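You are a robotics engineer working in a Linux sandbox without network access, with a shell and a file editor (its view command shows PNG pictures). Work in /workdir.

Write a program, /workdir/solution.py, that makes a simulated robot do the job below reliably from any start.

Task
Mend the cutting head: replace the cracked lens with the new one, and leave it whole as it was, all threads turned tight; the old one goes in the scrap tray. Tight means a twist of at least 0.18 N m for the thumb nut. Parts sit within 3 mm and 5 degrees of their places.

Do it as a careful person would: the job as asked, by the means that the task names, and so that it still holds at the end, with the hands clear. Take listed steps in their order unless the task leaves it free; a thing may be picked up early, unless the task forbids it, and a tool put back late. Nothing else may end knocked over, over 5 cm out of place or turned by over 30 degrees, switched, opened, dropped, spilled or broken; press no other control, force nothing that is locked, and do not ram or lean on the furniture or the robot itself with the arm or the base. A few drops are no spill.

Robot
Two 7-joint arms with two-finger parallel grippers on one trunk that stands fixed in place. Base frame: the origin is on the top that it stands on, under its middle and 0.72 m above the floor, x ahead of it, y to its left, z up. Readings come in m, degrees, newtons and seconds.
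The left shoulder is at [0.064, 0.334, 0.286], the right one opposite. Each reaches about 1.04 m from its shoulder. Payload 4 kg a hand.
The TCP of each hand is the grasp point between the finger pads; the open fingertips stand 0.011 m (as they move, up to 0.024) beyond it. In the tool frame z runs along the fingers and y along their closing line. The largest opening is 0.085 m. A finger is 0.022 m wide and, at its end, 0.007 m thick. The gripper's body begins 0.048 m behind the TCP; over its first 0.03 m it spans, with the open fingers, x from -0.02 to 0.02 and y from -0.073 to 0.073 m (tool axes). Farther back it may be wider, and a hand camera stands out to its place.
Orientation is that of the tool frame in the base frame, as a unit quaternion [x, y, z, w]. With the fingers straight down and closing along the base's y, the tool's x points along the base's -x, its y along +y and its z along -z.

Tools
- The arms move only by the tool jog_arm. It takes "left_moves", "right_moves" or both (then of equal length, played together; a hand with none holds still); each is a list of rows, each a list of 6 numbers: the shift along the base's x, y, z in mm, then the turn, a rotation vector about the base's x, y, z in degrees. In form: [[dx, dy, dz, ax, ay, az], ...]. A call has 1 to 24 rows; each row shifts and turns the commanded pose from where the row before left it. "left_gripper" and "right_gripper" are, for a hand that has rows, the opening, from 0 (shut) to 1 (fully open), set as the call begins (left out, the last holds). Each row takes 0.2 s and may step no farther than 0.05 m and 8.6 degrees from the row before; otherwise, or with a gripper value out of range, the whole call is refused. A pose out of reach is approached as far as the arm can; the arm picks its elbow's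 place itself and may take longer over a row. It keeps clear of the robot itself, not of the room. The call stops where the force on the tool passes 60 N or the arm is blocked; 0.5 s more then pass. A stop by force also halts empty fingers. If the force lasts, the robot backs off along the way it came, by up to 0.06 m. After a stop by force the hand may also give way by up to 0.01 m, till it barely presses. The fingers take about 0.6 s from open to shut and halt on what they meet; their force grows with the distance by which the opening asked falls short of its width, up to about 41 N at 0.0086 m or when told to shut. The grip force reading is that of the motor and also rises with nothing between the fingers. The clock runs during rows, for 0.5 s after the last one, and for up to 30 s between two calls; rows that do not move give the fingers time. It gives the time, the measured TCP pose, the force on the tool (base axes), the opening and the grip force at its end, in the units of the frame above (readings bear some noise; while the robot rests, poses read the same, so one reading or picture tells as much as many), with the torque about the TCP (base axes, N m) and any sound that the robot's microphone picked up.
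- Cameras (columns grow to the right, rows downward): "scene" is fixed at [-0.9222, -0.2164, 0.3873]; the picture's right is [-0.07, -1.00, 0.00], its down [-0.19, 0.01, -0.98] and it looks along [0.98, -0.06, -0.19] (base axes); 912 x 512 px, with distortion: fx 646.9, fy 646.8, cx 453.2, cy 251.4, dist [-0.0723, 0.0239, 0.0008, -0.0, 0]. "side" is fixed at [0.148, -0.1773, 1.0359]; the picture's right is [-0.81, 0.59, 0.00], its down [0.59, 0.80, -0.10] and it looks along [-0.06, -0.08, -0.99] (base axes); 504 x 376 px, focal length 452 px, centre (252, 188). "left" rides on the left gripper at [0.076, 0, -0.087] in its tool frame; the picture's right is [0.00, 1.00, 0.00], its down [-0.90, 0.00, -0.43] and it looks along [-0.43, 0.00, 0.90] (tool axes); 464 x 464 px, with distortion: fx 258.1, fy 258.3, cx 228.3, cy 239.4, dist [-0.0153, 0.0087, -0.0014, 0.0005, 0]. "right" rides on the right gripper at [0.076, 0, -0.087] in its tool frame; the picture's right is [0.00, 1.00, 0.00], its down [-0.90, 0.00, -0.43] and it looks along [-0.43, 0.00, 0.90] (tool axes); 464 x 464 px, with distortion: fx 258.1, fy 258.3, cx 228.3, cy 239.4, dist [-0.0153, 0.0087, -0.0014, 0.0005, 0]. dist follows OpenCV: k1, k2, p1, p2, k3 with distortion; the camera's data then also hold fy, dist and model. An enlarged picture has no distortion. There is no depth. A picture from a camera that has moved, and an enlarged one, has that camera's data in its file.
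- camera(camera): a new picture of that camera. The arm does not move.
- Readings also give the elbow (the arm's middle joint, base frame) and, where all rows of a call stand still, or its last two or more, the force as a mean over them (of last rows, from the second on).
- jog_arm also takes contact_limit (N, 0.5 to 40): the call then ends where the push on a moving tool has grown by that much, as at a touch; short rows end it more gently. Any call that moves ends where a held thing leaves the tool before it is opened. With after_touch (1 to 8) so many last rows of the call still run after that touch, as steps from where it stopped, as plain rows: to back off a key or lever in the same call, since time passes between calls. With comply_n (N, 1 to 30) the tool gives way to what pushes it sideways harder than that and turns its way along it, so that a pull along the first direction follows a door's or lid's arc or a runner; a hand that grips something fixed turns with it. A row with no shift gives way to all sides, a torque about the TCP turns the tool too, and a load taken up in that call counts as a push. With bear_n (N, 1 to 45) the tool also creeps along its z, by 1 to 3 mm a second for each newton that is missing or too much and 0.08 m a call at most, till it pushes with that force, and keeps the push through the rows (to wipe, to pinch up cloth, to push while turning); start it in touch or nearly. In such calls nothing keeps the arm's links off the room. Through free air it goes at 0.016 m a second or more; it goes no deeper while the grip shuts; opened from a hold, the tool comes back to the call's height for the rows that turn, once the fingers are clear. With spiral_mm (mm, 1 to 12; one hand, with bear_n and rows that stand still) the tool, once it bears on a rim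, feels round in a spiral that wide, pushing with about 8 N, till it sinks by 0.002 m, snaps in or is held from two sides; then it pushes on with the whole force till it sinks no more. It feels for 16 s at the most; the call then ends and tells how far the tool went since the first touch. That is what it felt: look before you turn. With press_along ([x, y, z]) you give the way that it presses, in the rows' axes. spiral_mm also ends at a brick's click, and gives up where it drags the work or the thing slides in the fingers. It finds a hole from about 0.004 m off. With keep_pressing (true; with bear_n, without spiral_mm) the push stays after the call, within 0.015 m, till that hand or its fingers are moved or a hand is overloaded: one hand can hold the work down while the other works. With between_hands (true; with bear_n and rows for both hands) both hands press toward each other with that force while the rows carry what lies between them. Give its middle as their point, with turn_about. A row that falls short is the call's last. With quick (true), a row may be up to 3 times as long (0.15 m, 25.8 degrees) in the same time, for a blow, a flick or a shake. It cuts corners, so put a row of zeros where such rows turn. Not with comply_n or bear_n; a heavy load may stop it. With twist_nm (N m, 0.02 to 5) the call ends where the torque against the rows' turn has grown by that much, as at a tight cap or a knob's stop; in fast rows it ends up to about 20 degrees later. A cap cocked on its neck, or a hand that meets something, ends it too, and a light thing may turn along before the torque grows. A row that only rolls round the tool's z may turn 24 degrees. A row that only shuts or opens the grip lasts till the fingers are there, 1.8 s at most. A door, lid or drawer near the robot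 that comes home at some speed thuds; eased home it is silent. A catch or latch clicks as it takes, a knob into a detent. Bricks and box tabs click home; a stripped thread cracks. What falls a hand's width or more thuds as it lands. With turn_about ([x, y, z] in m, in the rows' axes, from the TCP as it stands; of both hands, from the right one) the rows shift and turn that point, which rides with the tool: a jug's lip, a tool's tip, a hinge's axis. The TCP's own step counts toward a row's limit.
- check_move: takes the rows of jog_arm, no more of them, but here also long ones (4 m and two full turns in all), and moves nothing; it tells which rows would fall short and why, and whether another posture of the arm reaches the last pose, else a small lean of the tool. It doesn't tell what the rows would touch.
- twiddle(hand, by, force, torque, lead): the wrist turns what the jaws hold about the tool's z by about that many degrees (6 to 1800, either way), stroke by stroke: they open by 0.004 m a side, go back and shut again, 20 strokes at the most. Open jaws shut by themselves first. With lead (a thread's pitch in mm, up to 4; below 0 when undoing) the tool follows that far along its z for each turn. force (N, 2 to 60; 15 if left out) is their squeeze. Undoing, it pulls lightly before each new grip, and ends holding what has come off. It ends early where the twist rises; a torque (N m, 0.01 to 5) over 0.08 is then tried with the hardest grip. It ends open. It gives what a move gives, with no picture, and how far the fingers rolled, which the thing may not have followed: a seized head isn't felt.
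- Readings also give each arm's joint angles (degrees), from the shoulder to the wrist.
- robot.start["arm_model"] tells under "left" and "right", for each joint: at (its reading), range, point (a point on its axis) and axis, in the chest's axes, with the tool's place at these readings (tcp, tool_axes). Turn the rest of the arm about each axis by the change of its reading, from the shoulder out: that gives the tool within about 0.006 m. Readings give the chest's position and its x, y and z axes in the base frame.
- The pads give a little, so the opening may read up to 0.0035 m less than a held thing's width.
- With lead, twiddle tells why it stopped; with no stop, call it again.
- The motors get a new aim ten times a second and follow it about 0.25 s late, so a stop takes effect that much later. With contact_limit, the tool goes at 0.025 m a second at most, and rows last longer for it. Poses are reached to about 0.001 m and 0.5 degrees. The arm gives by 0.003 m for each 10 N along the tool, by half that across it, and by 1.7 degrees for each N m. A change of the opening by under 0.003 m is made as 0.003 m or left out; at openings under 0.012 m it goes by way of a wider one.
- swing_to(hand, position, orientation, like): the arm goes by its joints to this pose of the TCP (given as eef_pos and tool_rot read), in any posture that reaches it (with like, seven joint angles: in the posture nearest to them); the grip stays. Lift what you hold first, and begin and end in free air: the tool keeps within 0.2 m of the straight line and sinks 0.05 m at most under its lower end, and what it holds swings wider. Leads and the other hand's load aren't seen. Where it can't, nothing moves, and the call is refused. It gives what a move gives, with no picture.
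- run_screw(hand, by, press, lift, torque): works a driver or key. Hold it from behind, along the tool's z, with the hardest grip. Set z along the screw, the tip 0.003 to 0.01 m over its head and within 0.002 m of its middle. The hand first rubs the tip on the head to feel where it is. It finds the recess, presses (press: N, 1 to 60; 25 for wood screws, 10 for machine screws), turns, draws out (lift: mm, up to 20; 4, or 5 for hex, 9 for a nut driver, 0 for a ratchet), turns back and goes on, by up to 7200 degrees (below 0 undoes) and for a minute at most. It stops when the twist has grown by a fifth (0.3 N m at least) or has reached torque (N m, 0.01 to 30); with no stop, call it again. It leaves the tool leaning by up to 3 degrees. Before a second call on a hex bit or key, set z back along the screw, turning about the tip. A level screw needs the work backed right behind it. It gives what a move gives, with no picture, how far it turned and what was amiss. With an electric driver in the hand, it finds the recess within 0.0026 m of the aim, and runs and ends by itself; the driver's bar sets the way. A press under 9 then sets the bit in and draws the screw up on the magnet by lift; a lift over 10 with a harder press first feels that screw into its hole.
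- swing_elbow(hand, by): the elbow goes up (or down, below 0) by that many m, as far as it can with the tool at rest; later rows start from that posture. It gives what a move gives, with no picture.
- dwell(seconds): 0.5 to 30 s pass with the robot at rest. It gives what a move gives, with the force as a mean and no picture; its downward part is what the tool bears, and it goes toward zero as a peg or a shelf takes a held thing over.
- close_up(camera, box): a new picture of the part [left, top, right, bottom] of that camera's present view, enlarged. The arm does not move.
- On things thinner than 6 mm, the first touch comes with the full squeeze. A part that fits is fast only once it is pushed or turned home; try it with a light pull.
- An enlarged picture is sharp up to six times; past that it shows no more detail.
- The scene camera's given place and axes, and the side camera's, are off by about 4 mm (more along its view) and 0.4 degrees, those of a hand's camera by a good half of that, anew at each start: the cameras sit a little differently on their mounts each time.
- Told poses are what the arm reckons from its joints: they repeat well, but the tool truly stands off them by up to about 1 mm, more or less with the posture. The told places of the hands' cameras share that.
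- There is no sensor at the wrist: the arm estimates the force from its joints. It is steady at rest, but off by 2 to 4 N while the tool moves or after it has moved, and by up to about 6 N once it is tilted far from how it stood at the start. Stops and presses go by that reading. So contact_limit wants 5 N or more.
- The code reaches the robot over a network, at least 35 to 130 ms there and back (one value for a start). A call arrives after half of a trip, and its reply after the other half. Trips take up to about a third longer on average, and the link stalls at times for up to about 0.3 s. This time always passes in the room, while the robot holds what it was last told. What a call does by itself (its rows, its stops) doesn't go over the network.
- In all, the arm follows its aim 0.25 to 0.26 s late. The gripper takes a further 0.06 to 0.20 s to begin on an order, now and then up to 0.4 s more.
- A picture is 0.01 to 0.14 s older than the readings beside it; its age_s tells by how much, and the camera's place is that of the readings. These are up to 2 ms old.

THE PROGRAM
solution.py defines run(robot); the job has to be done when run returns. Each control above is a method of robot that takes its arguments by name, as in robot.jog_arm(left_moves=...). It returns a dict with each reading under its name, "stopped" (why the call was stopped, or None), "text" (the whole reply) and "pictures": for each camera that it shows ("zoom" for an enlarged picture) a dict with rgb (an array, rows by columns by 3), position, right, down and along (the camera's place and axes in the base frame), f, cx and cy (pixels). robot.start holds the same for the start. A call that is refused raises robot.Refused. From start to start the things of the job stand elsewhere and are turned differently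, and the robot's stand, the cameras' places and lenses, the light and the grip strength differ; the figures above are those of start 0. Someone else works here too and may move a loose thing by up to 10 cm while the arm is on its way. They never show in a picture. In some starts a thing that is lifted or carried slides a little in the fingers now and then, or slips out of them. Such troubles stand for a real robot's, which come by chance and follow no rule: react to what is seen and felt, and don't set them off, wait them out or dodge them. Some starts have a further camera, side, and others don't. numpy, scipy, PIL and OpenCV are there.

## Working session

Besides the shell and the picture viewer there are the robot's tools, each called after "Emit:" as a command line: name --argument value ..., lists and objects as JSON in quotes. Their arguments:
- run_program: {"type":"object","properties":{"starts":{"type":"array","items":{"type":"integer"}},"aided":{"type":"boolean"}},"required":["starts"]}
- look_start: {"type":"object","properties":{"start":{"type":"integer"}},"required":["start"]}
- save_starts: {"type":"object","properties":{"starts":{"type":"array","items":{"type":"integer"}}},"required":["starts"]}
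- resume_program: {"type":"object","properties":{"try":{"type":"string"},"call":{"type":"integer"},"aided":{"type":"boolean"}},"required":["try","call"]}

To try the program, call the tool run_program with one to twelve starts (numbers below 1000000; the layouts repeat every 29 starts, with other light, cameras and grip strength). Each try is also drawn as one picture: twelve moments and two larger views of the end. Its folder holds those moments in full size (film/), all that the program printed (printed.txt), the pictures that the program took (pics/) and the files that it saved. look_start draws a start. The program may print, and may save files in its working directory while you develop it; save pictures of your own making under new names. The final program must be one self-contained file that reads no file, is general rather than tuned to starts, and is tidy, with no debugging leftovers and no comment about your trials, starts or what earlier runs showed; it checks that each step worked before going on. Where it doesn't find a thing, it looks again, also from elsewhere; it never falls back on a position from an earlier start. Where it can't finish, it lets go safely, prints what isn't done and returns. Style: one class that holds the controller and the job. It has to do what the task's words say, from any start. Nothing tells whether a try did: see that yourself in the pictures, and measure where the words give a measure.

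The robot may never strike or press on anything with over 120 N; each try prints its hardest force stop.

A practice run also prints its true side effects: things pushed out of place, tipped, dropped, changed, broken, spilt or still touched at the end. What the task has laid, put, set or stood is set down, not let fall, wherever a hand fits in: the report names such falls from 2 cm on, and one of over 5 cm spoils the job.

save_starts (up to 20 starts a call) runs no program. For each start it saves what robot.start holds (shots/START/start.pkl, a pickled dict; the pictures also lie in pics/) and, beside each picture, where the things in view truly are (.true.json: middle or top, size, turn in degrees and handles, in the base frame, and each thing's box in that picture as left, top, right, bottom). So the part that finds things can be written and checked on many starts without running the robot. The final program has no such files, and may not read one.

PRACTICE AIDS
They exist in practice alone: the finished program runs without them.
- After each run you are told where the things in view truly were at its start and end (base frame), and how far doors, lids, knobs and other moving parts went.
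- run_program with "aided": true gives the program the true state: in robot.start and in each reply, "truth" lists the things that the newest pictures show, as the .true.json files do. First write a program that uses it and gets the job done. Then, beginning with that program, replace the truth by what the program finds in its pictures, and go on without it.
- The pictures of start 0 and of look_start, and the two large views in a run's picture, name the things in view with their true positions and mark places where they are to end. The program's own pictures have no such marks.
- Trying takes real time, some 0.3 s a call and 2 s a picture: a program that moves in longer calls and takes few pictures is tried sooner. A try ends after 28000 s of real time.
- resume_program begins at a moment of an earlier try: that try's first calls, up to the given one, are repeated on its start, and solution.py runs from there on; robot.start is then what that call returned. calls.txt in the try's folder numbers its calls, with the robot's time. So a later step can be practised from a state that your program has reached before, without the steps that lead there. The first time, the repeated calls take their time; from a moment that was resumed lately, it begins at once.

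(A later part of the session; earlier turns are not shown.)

Emit:
run_program --starts '[50036,50037,50038,50039,50040,50041,50042,50043,50044,50045,50046,50047]'

```text
start 50036: the program ran to its end; ended at 981 s after 788 calls; force stops 0; side effects: none; picture: runs/051_start50036/film.png
truly, at the start (base frame, m): new lens middle [0.046, -0.147, 0.006], turned -174.0 degrees; spacer plate middle [0.177, -0.276, 0.053], turned -45.0 degrees; window cell middle [0.177, -0.276, 0.064], turned -45.0 degrees; nozzle block middle [0.177, -0.276, 0.086], turned -45.0 degrees; thumb nut middle [0.153, -0.252, 0.101], turned -45.0 degrees; thumb nut middle [0.201, -0.3, 0.101], turned -45.0 degrees; cracked lens middle [0.177, -0.276, 0.042], turned -45.0 degrees; scrap top [0.361, -0.354, 0.004], turned -75.0 degrees; leaflet middle [0.385, -0.026, 0.133], turned -39.0 degrees; scrap tray middle [0.361, -0.354, 0.015], turned -75.0 degrees
truly, at the end (base frame, m): new lens middle [0.176, -0.276, 0.042], turned 135.0 degrees; spacer plate middle [0.177, -0.276, 0.053], turned -45.0 degrees; window cell middle [0.177, -0.276, 0.064], turned -45.0 degrees; nozzle block middle [0.177, -0.276, 0.086], turned -45.0 degrees; thumb nut middle [0.153, -0.252, 0.101], turned -88.0 degrees; thumb nut middle [0.201, -0.3, 0.101], turned -135.0 degrees; cracked lens middle [0.363, -0.353, 0.01], turned -75.0 degrees; scrap top [0.361, -0.354, 0.004], turned -75.0 degrees; leaflet middle [0.385, -0.026, 0.133], turned -39.0 degrees
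The new lens has slipped out of the fingers.
The new lens has slipped out of the fingers.
The first thumb nut is turned down with 0.23 N m.
The second thumb nut is turned down with 0.26 N m.
The cutting head is mended.

start 50037: the program ran to its end; ended at 977 s after 760 calls; force stops 0; side effects: none; picture: runs/051_start50037/film.png
truly, at the start (base frame, m): new lens middle [0.017, -0.181, 0.006], turned -14.0 degrees; spacer plate middle [0.177, -0.276, 0.053], turned -45.0 degrees; window cell middle [0.177, -0.276, 0.064], turned -45.0 degrees; nozzle block middle [0.177, -0.276, 0.086], turned -45.0 degrees; thumb nut middle [0.153, -0.252, 0.101], turned -45.0 degrees; thumb nut middle [0.201, -0.3, 0.101], turned -45.0 degrees; cracked lens middle [0.177, -0.276, 0.042], turned -45.0 degrees; scrap top [0.274, -0.501, 0.004], turned -69.0 degrees; leaflet middle [0.434, -0.159, 0.133], turned -58.0 degrees; scrap tray middle [0.274, -0.501, 0.015], turned -69.0 degrees
truly, at the end (base frame, m): new lens middle [0.177, -0.276, 0.042], turned -45.0 degrees; spacer plate middle [0.177, -0.276, 0.053], turned -45.0 degrees; window cell middle [0.177, -0.276, 0.064], turned -45.0 degrees; nozzle block middle [0.177, -0.276, 0.086], turned -45.0 degrees; thumb nut middle [0.153, -0.252, 0.101], turned -90.0 degrees; thumb nut middle [0.201, -0.3, 0.101], turned -140.0 degrees; cracked lens middle [0.272, -0.488, 0.01], turned 111.0 degrees; scrap top [0.274, -0.501, 0.004], turned -69.0 degrees
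The window cell has slipped out of the fingers.
The first thumb nut is turned down with 0.23 N m.
The second thumb nut is turned down with 0.25 N m.
The cutting head is mended.

start 50038: the program ran to its end; ended at 924 s after 764 calls; force stops 0; side effects: none; picture: runs/051_start50038/film.png
truly, at the start (base frame, m): new lens middle [0.042, -0.184, 0.006], turned 2.0 degrees; spacer plate middle [0.177, -0.276, 0.053], turned -45.0 degrees; window cell middle [0.177, -0.276, 0.064], turned -45.0 degrees; nozzle block middle [0.177, -0.276, 0.086], turned -45.0 degrees; thumb nut middle [0.153, -0.252, 0.101], turned -45.0 degrees; thumb nut middle [0.201, -0.3, 0.101], turned -45.0 degrees; cracked lens middle [0.177, -0.276, 0.042], turned -45.0 degrees; scrap top [0.292, -0.442, 0.004], turned -34.0 degrees; scrap tray middle [0.292, -0.442, 0.015], turned -34.0 degrees; leaflet middle [0.422, -0.183, 0.133], turned -60.0 degrees
truly, at the end (base frame, m): new lens middle [0.177, -0.276, 0.042], turned 135.0 degrees; spacer plate middle [0.177, -0.276, 0.053], turned -45.0 degrees; window cell middle [0.177, -0.276, 0.064], turned -45.0 degrees; nozzle block middle [0.178, -0.276, 0.086], turned -45.0 degrees; thumb nut middle [0.153, -0.252, 0.101], turned -91.0 degrees; thumb nut middle [0.201, -0.3, 0.101], turned -136.0 degrees; cracked lens middle [0.294, -0.444, 0.01], turned 116.0 degrees; scrap top [0.292, -0.442, 0.004], turned -34.0 degrees
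The first thumb nut is turned down with 0.25 N m.
The second thumb nut is turned down with 0.23 N m.
The cutting head is mended.

start 50039: the program ran to its end; ended at 964 s after 773 calls; force stops 0; side effects: none; picture: runs/051_start50039/film.png
truly, at the start (base frame, m): new lens middle [0.087, -0.168, 0.006], turned -4.0 degrees; spacer plate middle [0.177, -0.276, 0.053], turned -45.0 degrees; window cell middle [0.177, -0.276, 0.064], turned -45.0 degrees; nozzle block middle [0.177, -0.276, 0.086], turned -45.0 degrees; thumb nut middle [0.153, -0.252, 0.101], turned -45.0 degrees; thumb nut middle [0.201, -0.3, 0.101], turned -45.0 degrees; cracked lens middle [0.177, -0.276, 0.042], turned -45.0 degrees; scrap top [0.356, -0.445, 0.004], turned -25.0 degrees; leaflet middle [0.408, -0.027, 0.133], turned -46.0 degrees; scrap tray middle [0.356, -0.445, 0.015], turned -25.0 degrees
truly, at the end (base frame, m): new lens middle [0.177, -0.276, 0.042], turned -45.0 degrees; spacer plate middle [0.177, -0.276, 0.053], turned -45.0 degrees; window cell middle [0.177, -0.276, 0.064], turned -45.0 degrees; nozzle block middle [0.177, -0.276, 0.086], turned -45.0 degrees; thumb nut middle [0.153, -0.252, 0.101], turned 107.0 degrees; thumb nut middle [0.201, -0.3, 0.101], turned -136.0 degrees; cracked lens middle [0.345, -0.44, 0.01], turned 126.0 degrees; scrap top [0.356, -0.445, 0.004], turned -25.0 degrees; leaflet middle [0.408, -0.027, 0.133], turned -46.0 degrees
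The first thumb nut has slipped out of the fingers.
The first thumb nut is turned down with 0.24 N m.
The second thumb nut is turned down with 0.25 N m.
The cutting head is mended.

start 50040: the program ran to its end; ended at 945 s after 754 calls; force stops 0; side effects: none; picture: runs/051_start50040/film.png
truly, at the start (base frame, m): new lens middle [0.1, -0.173, 0.006], turned 6.0 degrees; spacer plate middle [0.177, -0.276, 0.053], turned -45.0 degrees; window cell middle [0.177, -0.276, 0.064], turned -45.0 degrees; nozzle block middle [0.177, -0.276, 0.086], turned -45.0 degrees; thumb nut middle [0.153, -0.252, 0.101], turned -45.0 degrees; thumb nut middle [0.201, -0.3, 0.101], turned -45.0 degrees; cracked lens middle [0.177, -0.276, 0.042], turned -45.0 degrees; scrap top [0.351, -0.405, 0.004], turned -57.0 degrees; leaflet middle [0.385, -0.045, 0.133], turned -52.0 degrees; scrap tray middle [0.351, -0.405, 0.015], turned -57.0 degrees
truly, at the end (base frame, m): new lens middle [0.176, -0.276, 0.042], turned 135.0 degrees; spacer plate middle [0.177, -0.276, 0.053], turned -45.0 degrees; window cell middle [0.177, -0.276, 0.064], turned -45.0 degrees; nozzle block middle [0.177, -0.276, 0.086], turned -45.0 degrees; thumb nut middle [0.153, -0.252, 0.101], turned -93.0 degrees; thumb nut middle [0.201, -0.3, 0.101], turned -138.0 degrees; cracked lens middle [0.351, -0.406, 0.01], turned 92.0 degrees; scrap top [0.351, -0.405, 0.004], turned -57.0 degrees; leaflet middle [0.385, -0.045, 0.133], turned -52.0 degrees
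The first thumb nut is turned down with 0.24 N m.
The second thumb nut is turned down with 0.25 N m.
The cutting head is mended.

start 50041: the program ran to its end; ended at 1130 s after 861 calls; force stops 0; side effects: none; picture: runs/051_start50041/film.png
truly, at the start (base frame, m): new lens middle [0.305, -0.254, 0.006], turned 173.0 degrees; spacer plate middle [0.177, -0.276, 0.053], turned -45.0 degrees; window cell middle [0.177, -0.276, 0.064], turned -45.0 degrees; nozzle block middle [0.177, -0.276, 0.086], turned -45.0 degrees; thumb nut middle [0.153, -0.252, 0.101], turned -45.0 degrees; thumb nut middle [0.201, -0.3, 0.101], turned -45.0 degrees; cracked lens middle [0.177, -0.276, 0.042], turned -45.0 degrees; scrap top [0.337, -0.44, 0.004], turned -18.0 degrees; leaflet middle [0.479, -0.104, 0.133], turned -45.0 degrees; scrap tray middle [0.337, -0.44, 0.015], turned -18.0 degrees
truly, at the end (base frame, m): new lens middle [0.176, -0.276, 0.042], turned 135.0 degrees; spacer plate middle [0.177, -0.275, 0.053], turned -45.0 degrees; window cell middle [0.177, -0.276, 0.064], turned -45.0 degrees; nozzle block middle [0.177, -0.276, 0.086], turned -45.0 degrees; thumb nut middle [0.153, -0.252, 0.101], turned -32.0 degrees; thumb nut middle [0.201, -0.3, 0.101], turned -154.0 degrees; cracked lens middle [0.34, -0.441, 0.01], turned 133.0 degrees; scrap top [0.337, -0.44, 0.004], turned -18.0 degrees
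The first thumb nut has slipped out of the fingers.
The first thumb nut is turned down with 0.23 N m.
The second thumb nut has slipped out of the fingers.
The second thumb nut is turned down with 0.25 N m.
The cutting head is mended.

start 50042: the program ran to its end; ended at 1109 s after 803 calls; force stops 0; side effects: none; picture: runs/051_start50042/film.png
truly, at the start (base frame, m): new lens middle [0.162, -0.37, 0.006], turned -173.0 degrees; spacer plate middle [0.177, -0.276, 0.053], turned -45.0 degrees; window cell middle [0.177, -0.276, 0.064], turned -45.0 degrees; nozzle block middle [0.177, -0.276, 0.086], turned -45.0 degrees; thumb nut middle [0.153, -0.252, 0.101], turned -45.0 degrees; thumb nut middle [0.201, -0.3, 0.101], turned -45.0 degrees; cracked lens middle [0.177, -0.276, 0.042], turned -45.0 degrees; scrap top [0.269, -0.481, 0.004], turned -57.0 degrees; leaflet middle [0.37, -0.158, 0.133], turned -32.0 degrees; scrap tray middle [0.269, -0.481, 0.015], turned -57.0 degrees
truly, at the end (base frame, m): new lens middle [0.177, -0.276, 0.042], turned 135.0 degrees; spacer plate middle [0.177, -0.276, 0.053], turned -45.0 degrees; window cell middle [0.177, -0.276, 0.064], turned -45.0 degrees; nozzle block middle [0.177, -0.276, 0.086], turned -45.0 degrees; thumb nut middle [0.153, -0.252, 0.101], turned 23.0 degrees; thumb nut middle [0.201, -0.3, 0.101], turned -113.0 degrees; cracked lens middle [0.266, -0.482, 0.01], turned 123.0 degrees; scrap top [0.269, -0.481, 0.004], turned -57.0 degrees
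The first thumb nut is turned down with 0.26 N m.
The second thumb nut is turned down with 0.23 N m.
The cutting head is mended.

start 50043: the program ran to its end; ended at 982 s after 755 calls; force stops 0; side effects: none; picture: runs/051_start50043/film.png
truly, at the start (base frame, m): new lens middle [0.258, -0.326, 0.006], turned -134.0 degrees; spacer plate middle [0.177, -0.276, 0.053], turned -45.0 degrees; window cell middle [0.177, -0.276, 0.064], turned -45.0 degrees; nozzle block middle [0.177, -0.276, 0.086], turned -45.0 degrees; thumb nut middle [0.153, -0.252, 0.101], turned -45.0 degrees; thumb nut middle [0.201, -0.3, 0.101], turned -45.0 degrees; cracked lens middle [0.177, -0.276, 0.042], turned -45.0 degrees; scrap top [0.353, -0.437, 0.004], turned -19.0 degrees; leaflet middle [0.359, -0.055, 0.133], turned -56.0 degrees; scrap tray middle [0.353, -0.437, 0.015], turned -19.0 degrees
truly, at the end (base frame, m): new lens middle [0.177, -0.276, 0.042], turned 135.0 degrees; spacer plate middle [0.178, -0.276, 0.053], turned -45.0 degrees; window cell middle [0.178, -0.276, 0.064], turned -45.0 degrees; nozzle block middle [0.177, -0.276, 0.086], turned -45.0 degrees; thumb nut middle [0.153, -0.252, 0.101], turned -91.0 degrees; thumb nut middle [0.201, -0.3, 0.101], turned -114.0 degrees; cracked lens middle [0.34, -0.429, 0.01], turned 132.0 degrees; scrap top [0.353, -0.437, 0.004], turned -19.0 degrees; leaflet middle [0.359, -0.055, 0.133], turned -56.0 degrees
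The first thumb nut is turned down with 0.25 N m.
The second thumb nut is turned down with 0.26 N m.
The cutting head is mended.

start 50044: the program ran to its end; ended at 953 s after 766 calls; force stops 0; side effects: none; picture: runs/051_start50044/film.png
truly, at the start (base frame, m): new lens middle [0.236, -0.2, 0.006], turned -46.0 degrees; spacer plate middle [0.177, -0.276, 0.053], turned -45.0 degrees; window cell middle [0.177, -0.276, 0.064], turned -45.0 degrees; nozzle block middle [0.177, -0.276, 0.086], turned -45.0 degrees; thumb nut middle [0.153, -0.252, 0.101], turned -45.0 degrees; thumb nut middle [0.201, -0.3, 0.101], turned -45.0 degrees; cracked lens middle [0.177, -0.276, 0.042], turned -45.0 degrees; scrap top [0.305, -0.471, 0.004], turned -56.0 degrees; leaflet middle [0.304, -0.004, 0.133], turned -61.0 degrees; scrap tray middle [0.305, -0.471, 0.015], turned -56.0 degrees
truly, at the end (base frame, m): new lens middle [0.177, -0.276, 0.042], turned -45.0 degrees; spacer plate middle [0.177, -0.276, 0.053], turned -45.0 degrees; window cell middle [0.177, -0.276, 0.064], turned -44.0 degrees; nozzle block middle [0.177, -0.276, 0.086], turned -45.0 degrees; thumb nut middle [0.153, -0.252, 0.101], turned -110.0 degrees; thumb nut middle [0.201, -0.3, 0.101], turned -82.0 degrees; cracked lens middle [0.304, -0.471, 0.01], turned 124.0 degrees; scrap top [0.305, -0.471, 0.004], turned -56.0 degrees; leaflet middle [0.304, -0.004, 0.133], turned -61.0 degrees
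The first thumb nut is turned down with 0.25 N m.
The second thumb nut is turned down with 0.25 N m.
The cutting head is mended.

start 50045: the program ran to its end; ended at 850 s after 591 calls; force stops 0; side effects: none; picture: runs/051_start50045/film.png
truly, at the start (base frame, m): new lens middle [0.172, 0.205, 0.006], turned -77.0 degrees; spacer plate middle [0.22, 0.32, 0.053], turned 90.0 degrees; window cell middle [0.22, 0.32, 0.064], turned 90.0 degrees; nozzle block middle [0.22, 0.32, 0.086], turned 90.0 degrees; thumb nut middle [0.22, 0.286, 0.101], turned 90.0 degrees; thumb nut middle [0.22, 0.354, 0.101], turned 90.0 degrees; cracked lens middle [0.22, 0.32, 0.042], turned 90.0 degrees; scrap top [0.332, 0.526, 0.004], turned 84.0 degrees; scrap tray middle [0.332, 0.526, 0.015], turned 84.0 degrees; red lead middle [0.32, -0.168, 0.003]; purple lead middle [0.24, -0.168, 0.003]; blue lead middle [0.16, -0.168, 0.003]; red plug middle [0.341, -0.276, 0.006], turned 180.0 degrees
truly, at the end (base frame, m): new lens middle [0.22, 0.32, 0.042], turned -90.0 degrees; spacer plate middle [0.22, 0.32, 0.053], turned 90.0 degrees; window cell middle [0.219, 0.32, 0.064], turned 90.0 degrees; nozzle block middle [0.22, 0.32, 0.086], turned 90.0 degrees; thumb nut middle [0.22, 0.286, 0.101], turned 108.0 degrees; thumb nut middle [0.22, 0.354, 0.101], turned 109.0 degrees; cracked lens middle [0.333, 0.525, 0.01], turned 84.0 degrees; scrap top [0.332, 0.526, 0.004], turned 84.0 degrees; leaflet middle [-0.145, 0.421, 0.133], turned 78.0 degrees; red plug middle [0.341, -0.276, 0.006], turned 180.0 degrees; red plug middle [0.299, -0.276, 0.006], turned 180.0 degrees; purple plug middle [0.261, -0.279, 0.006], turned 180.0 degrees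; red lead middle [0.32, -0.168, 0.003]; purple plug middle [0.219, -0.279, 0.006], turned 180.0 degrees; purple lead middle [0.24, -0.168, 0.003]; blue plug middle [0.181, -0.278, 0.007], turned 180.0 degrees
The spacer plate has slipped out of the fingers.
The first thumb nut is turned down with 0.23 N m.
The second thumb nut is turned down with 0.23 N m.
The cutting head is mended.

start 50046: the program ran to its end; ended at 970 s after 768 calls; force stops 0; side effects: none; picture: runs/051_start50046/film.png
truly, at the start (base frame, m): new lens middle [0.127, -0.109, 0.006], turned 36.0 degrees; spacer plate middle [0.177, -0.276, 0.053], turned -45.0 degrees; window cell middle [0.177, -0.276, 0.064], turned -45.0 degrees; nozzle block middle [0.177, -0.276, 0.086], turned -45.0 degrees; thumb nut middle [0.153, -0.252, 0.101], turned -45.0 degrees; thumb nut middle [0.201, -0.3, 0.101], turned -45.0 degrees; cracked lens middle [0.177, -0.276, 0.042], turned -45.0 degrees; scrap top [0.288, -0.456, 0.004], turned -28.0 degrees; scrap tray middle [0.288, -0.456, 0.015], turned -28.0 degrees; leaflet middle [0.335, 0.039, 0.133], turned -61.0 degrees
truly, at the end (base frame, m): new lens middle [0.177, -0.276, 0.042], turned 135.0 degrees; spacer plate middle [0.177, -0.276, 0.053], turned -45.0 degrees; window cell middle [0.177, -0.276, 0.064], turned -45.0 degrees; nozzle block middle [0.177, -0.276, 0.086], turned -45.0 degrees; thumb nut middle [0.153, -0.252, 0.101], turned -93.0 degrees; thumb nut middle [0.201, -0.3, 0.101], turned -140.0 degrees; cracked lens middle [0.277, -0.449, 0.01], turned 122.0 degrees; scrap top [0.288, -0.456, 0.004], turned -28.0 degrees; leaflet middle [0.335, 0.039, 0.133], turned -61.0 degrees
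The first thumb nut is turned down with 0.24 N m.
The second thumb nut is turned down with 0.24 N m.
The cutting head is mended.

start 50047: the program ran to its end; ended at 918 s after 742 calls; force stops 0; side effects: none; picture: runs/051_start50047/film.png
truly, at the start (base frame, m): new lens middle [0.061, -0.179, 0.006], turned 99.0 degrees; spacer plate middle [0.177, -0.276, 0.053], turned -45.0 degrees; window cell middle [0.177, -0.276, 0.064], turned -45.0 degrees; nozzle block middle [0.177, -0.276, 0.086], turned -45.0 degrees; thumb nut middle [0.153, -0.252, 0.101], turned -45.0 degrees; thumb nut middle [0.201, -0.3, 0.101], turned -45.0 degrees; cracked lens middle [0.177, -0.276, 0.042], turned -45.0 degrees; scrap top [0.291, -0.432, 0.004], turned -31.0 degrees; leaflet middle [0.47, -0.122, 0.133], turned -60.0 degrees; scrap tray middle [0.291, -0.432, 0.015], turned -31.0 degrees
truly, at the end (base frame, m): new lens middle [0.176, -0.276, 0.042], turned 135.0 degrees; spacer plate middle [0.177, -0.276, 0.053], turned -45.0 degrees; window cell middle [0.177, -0.276, 0.064], turned -45.0 degrees; nozzle block middle [0.177, -0.276, 0.086], turned -45.0 degrees; thumb nut middle [0.153, -0.252, 0.101], turned -93.0 degrees; thumb nut middle [0.201, -0.3, 0.101], turned -136.0 degrees; cracked lens middle [0.278, -0.426, 0.01], turned 119.0 degrees; scrap top [0.291, -0.432, 0.004], turned -31.0 degrees
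The first thumb nut is turned down with 0.24 N m.
The second thumb nut is turned down with 0.24 N m.
The cutting head is mended.
```

```bash
cd /workdir; cmp solution.py runs/051_start50047/solution.py && echo "same as the tried file"; grep -c slipped runs/051_*/printed.txt | grep -v ":0"; python3 -c "
import cv2; im=cv2.imread('runs/051_start50041/film.png'); cv2.imwrite('/tmp/m.png',cv2.resize(im[400:590,960:1280],None,fx=2,fy=2,interpolation=cv2.INTER_CUBIC))"
```

```text
same as the tried file
runs/051_start50036/printed.txt:2
runs/051_start50037/printed.txt:1
runs/051_start50039/printed.txt:1
runs/051_start50041/printed.txt:2
runs/051_start50045/printed.txt:1
```

View /tmp/m.png

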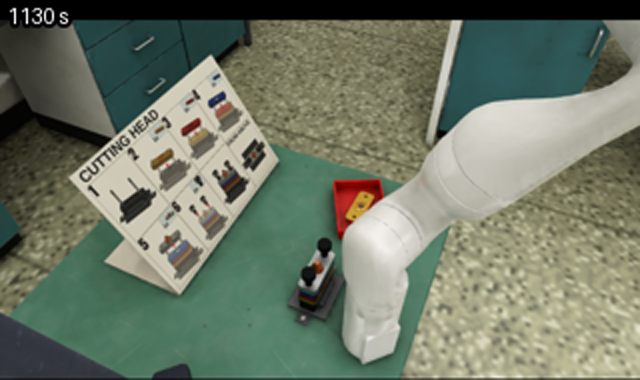

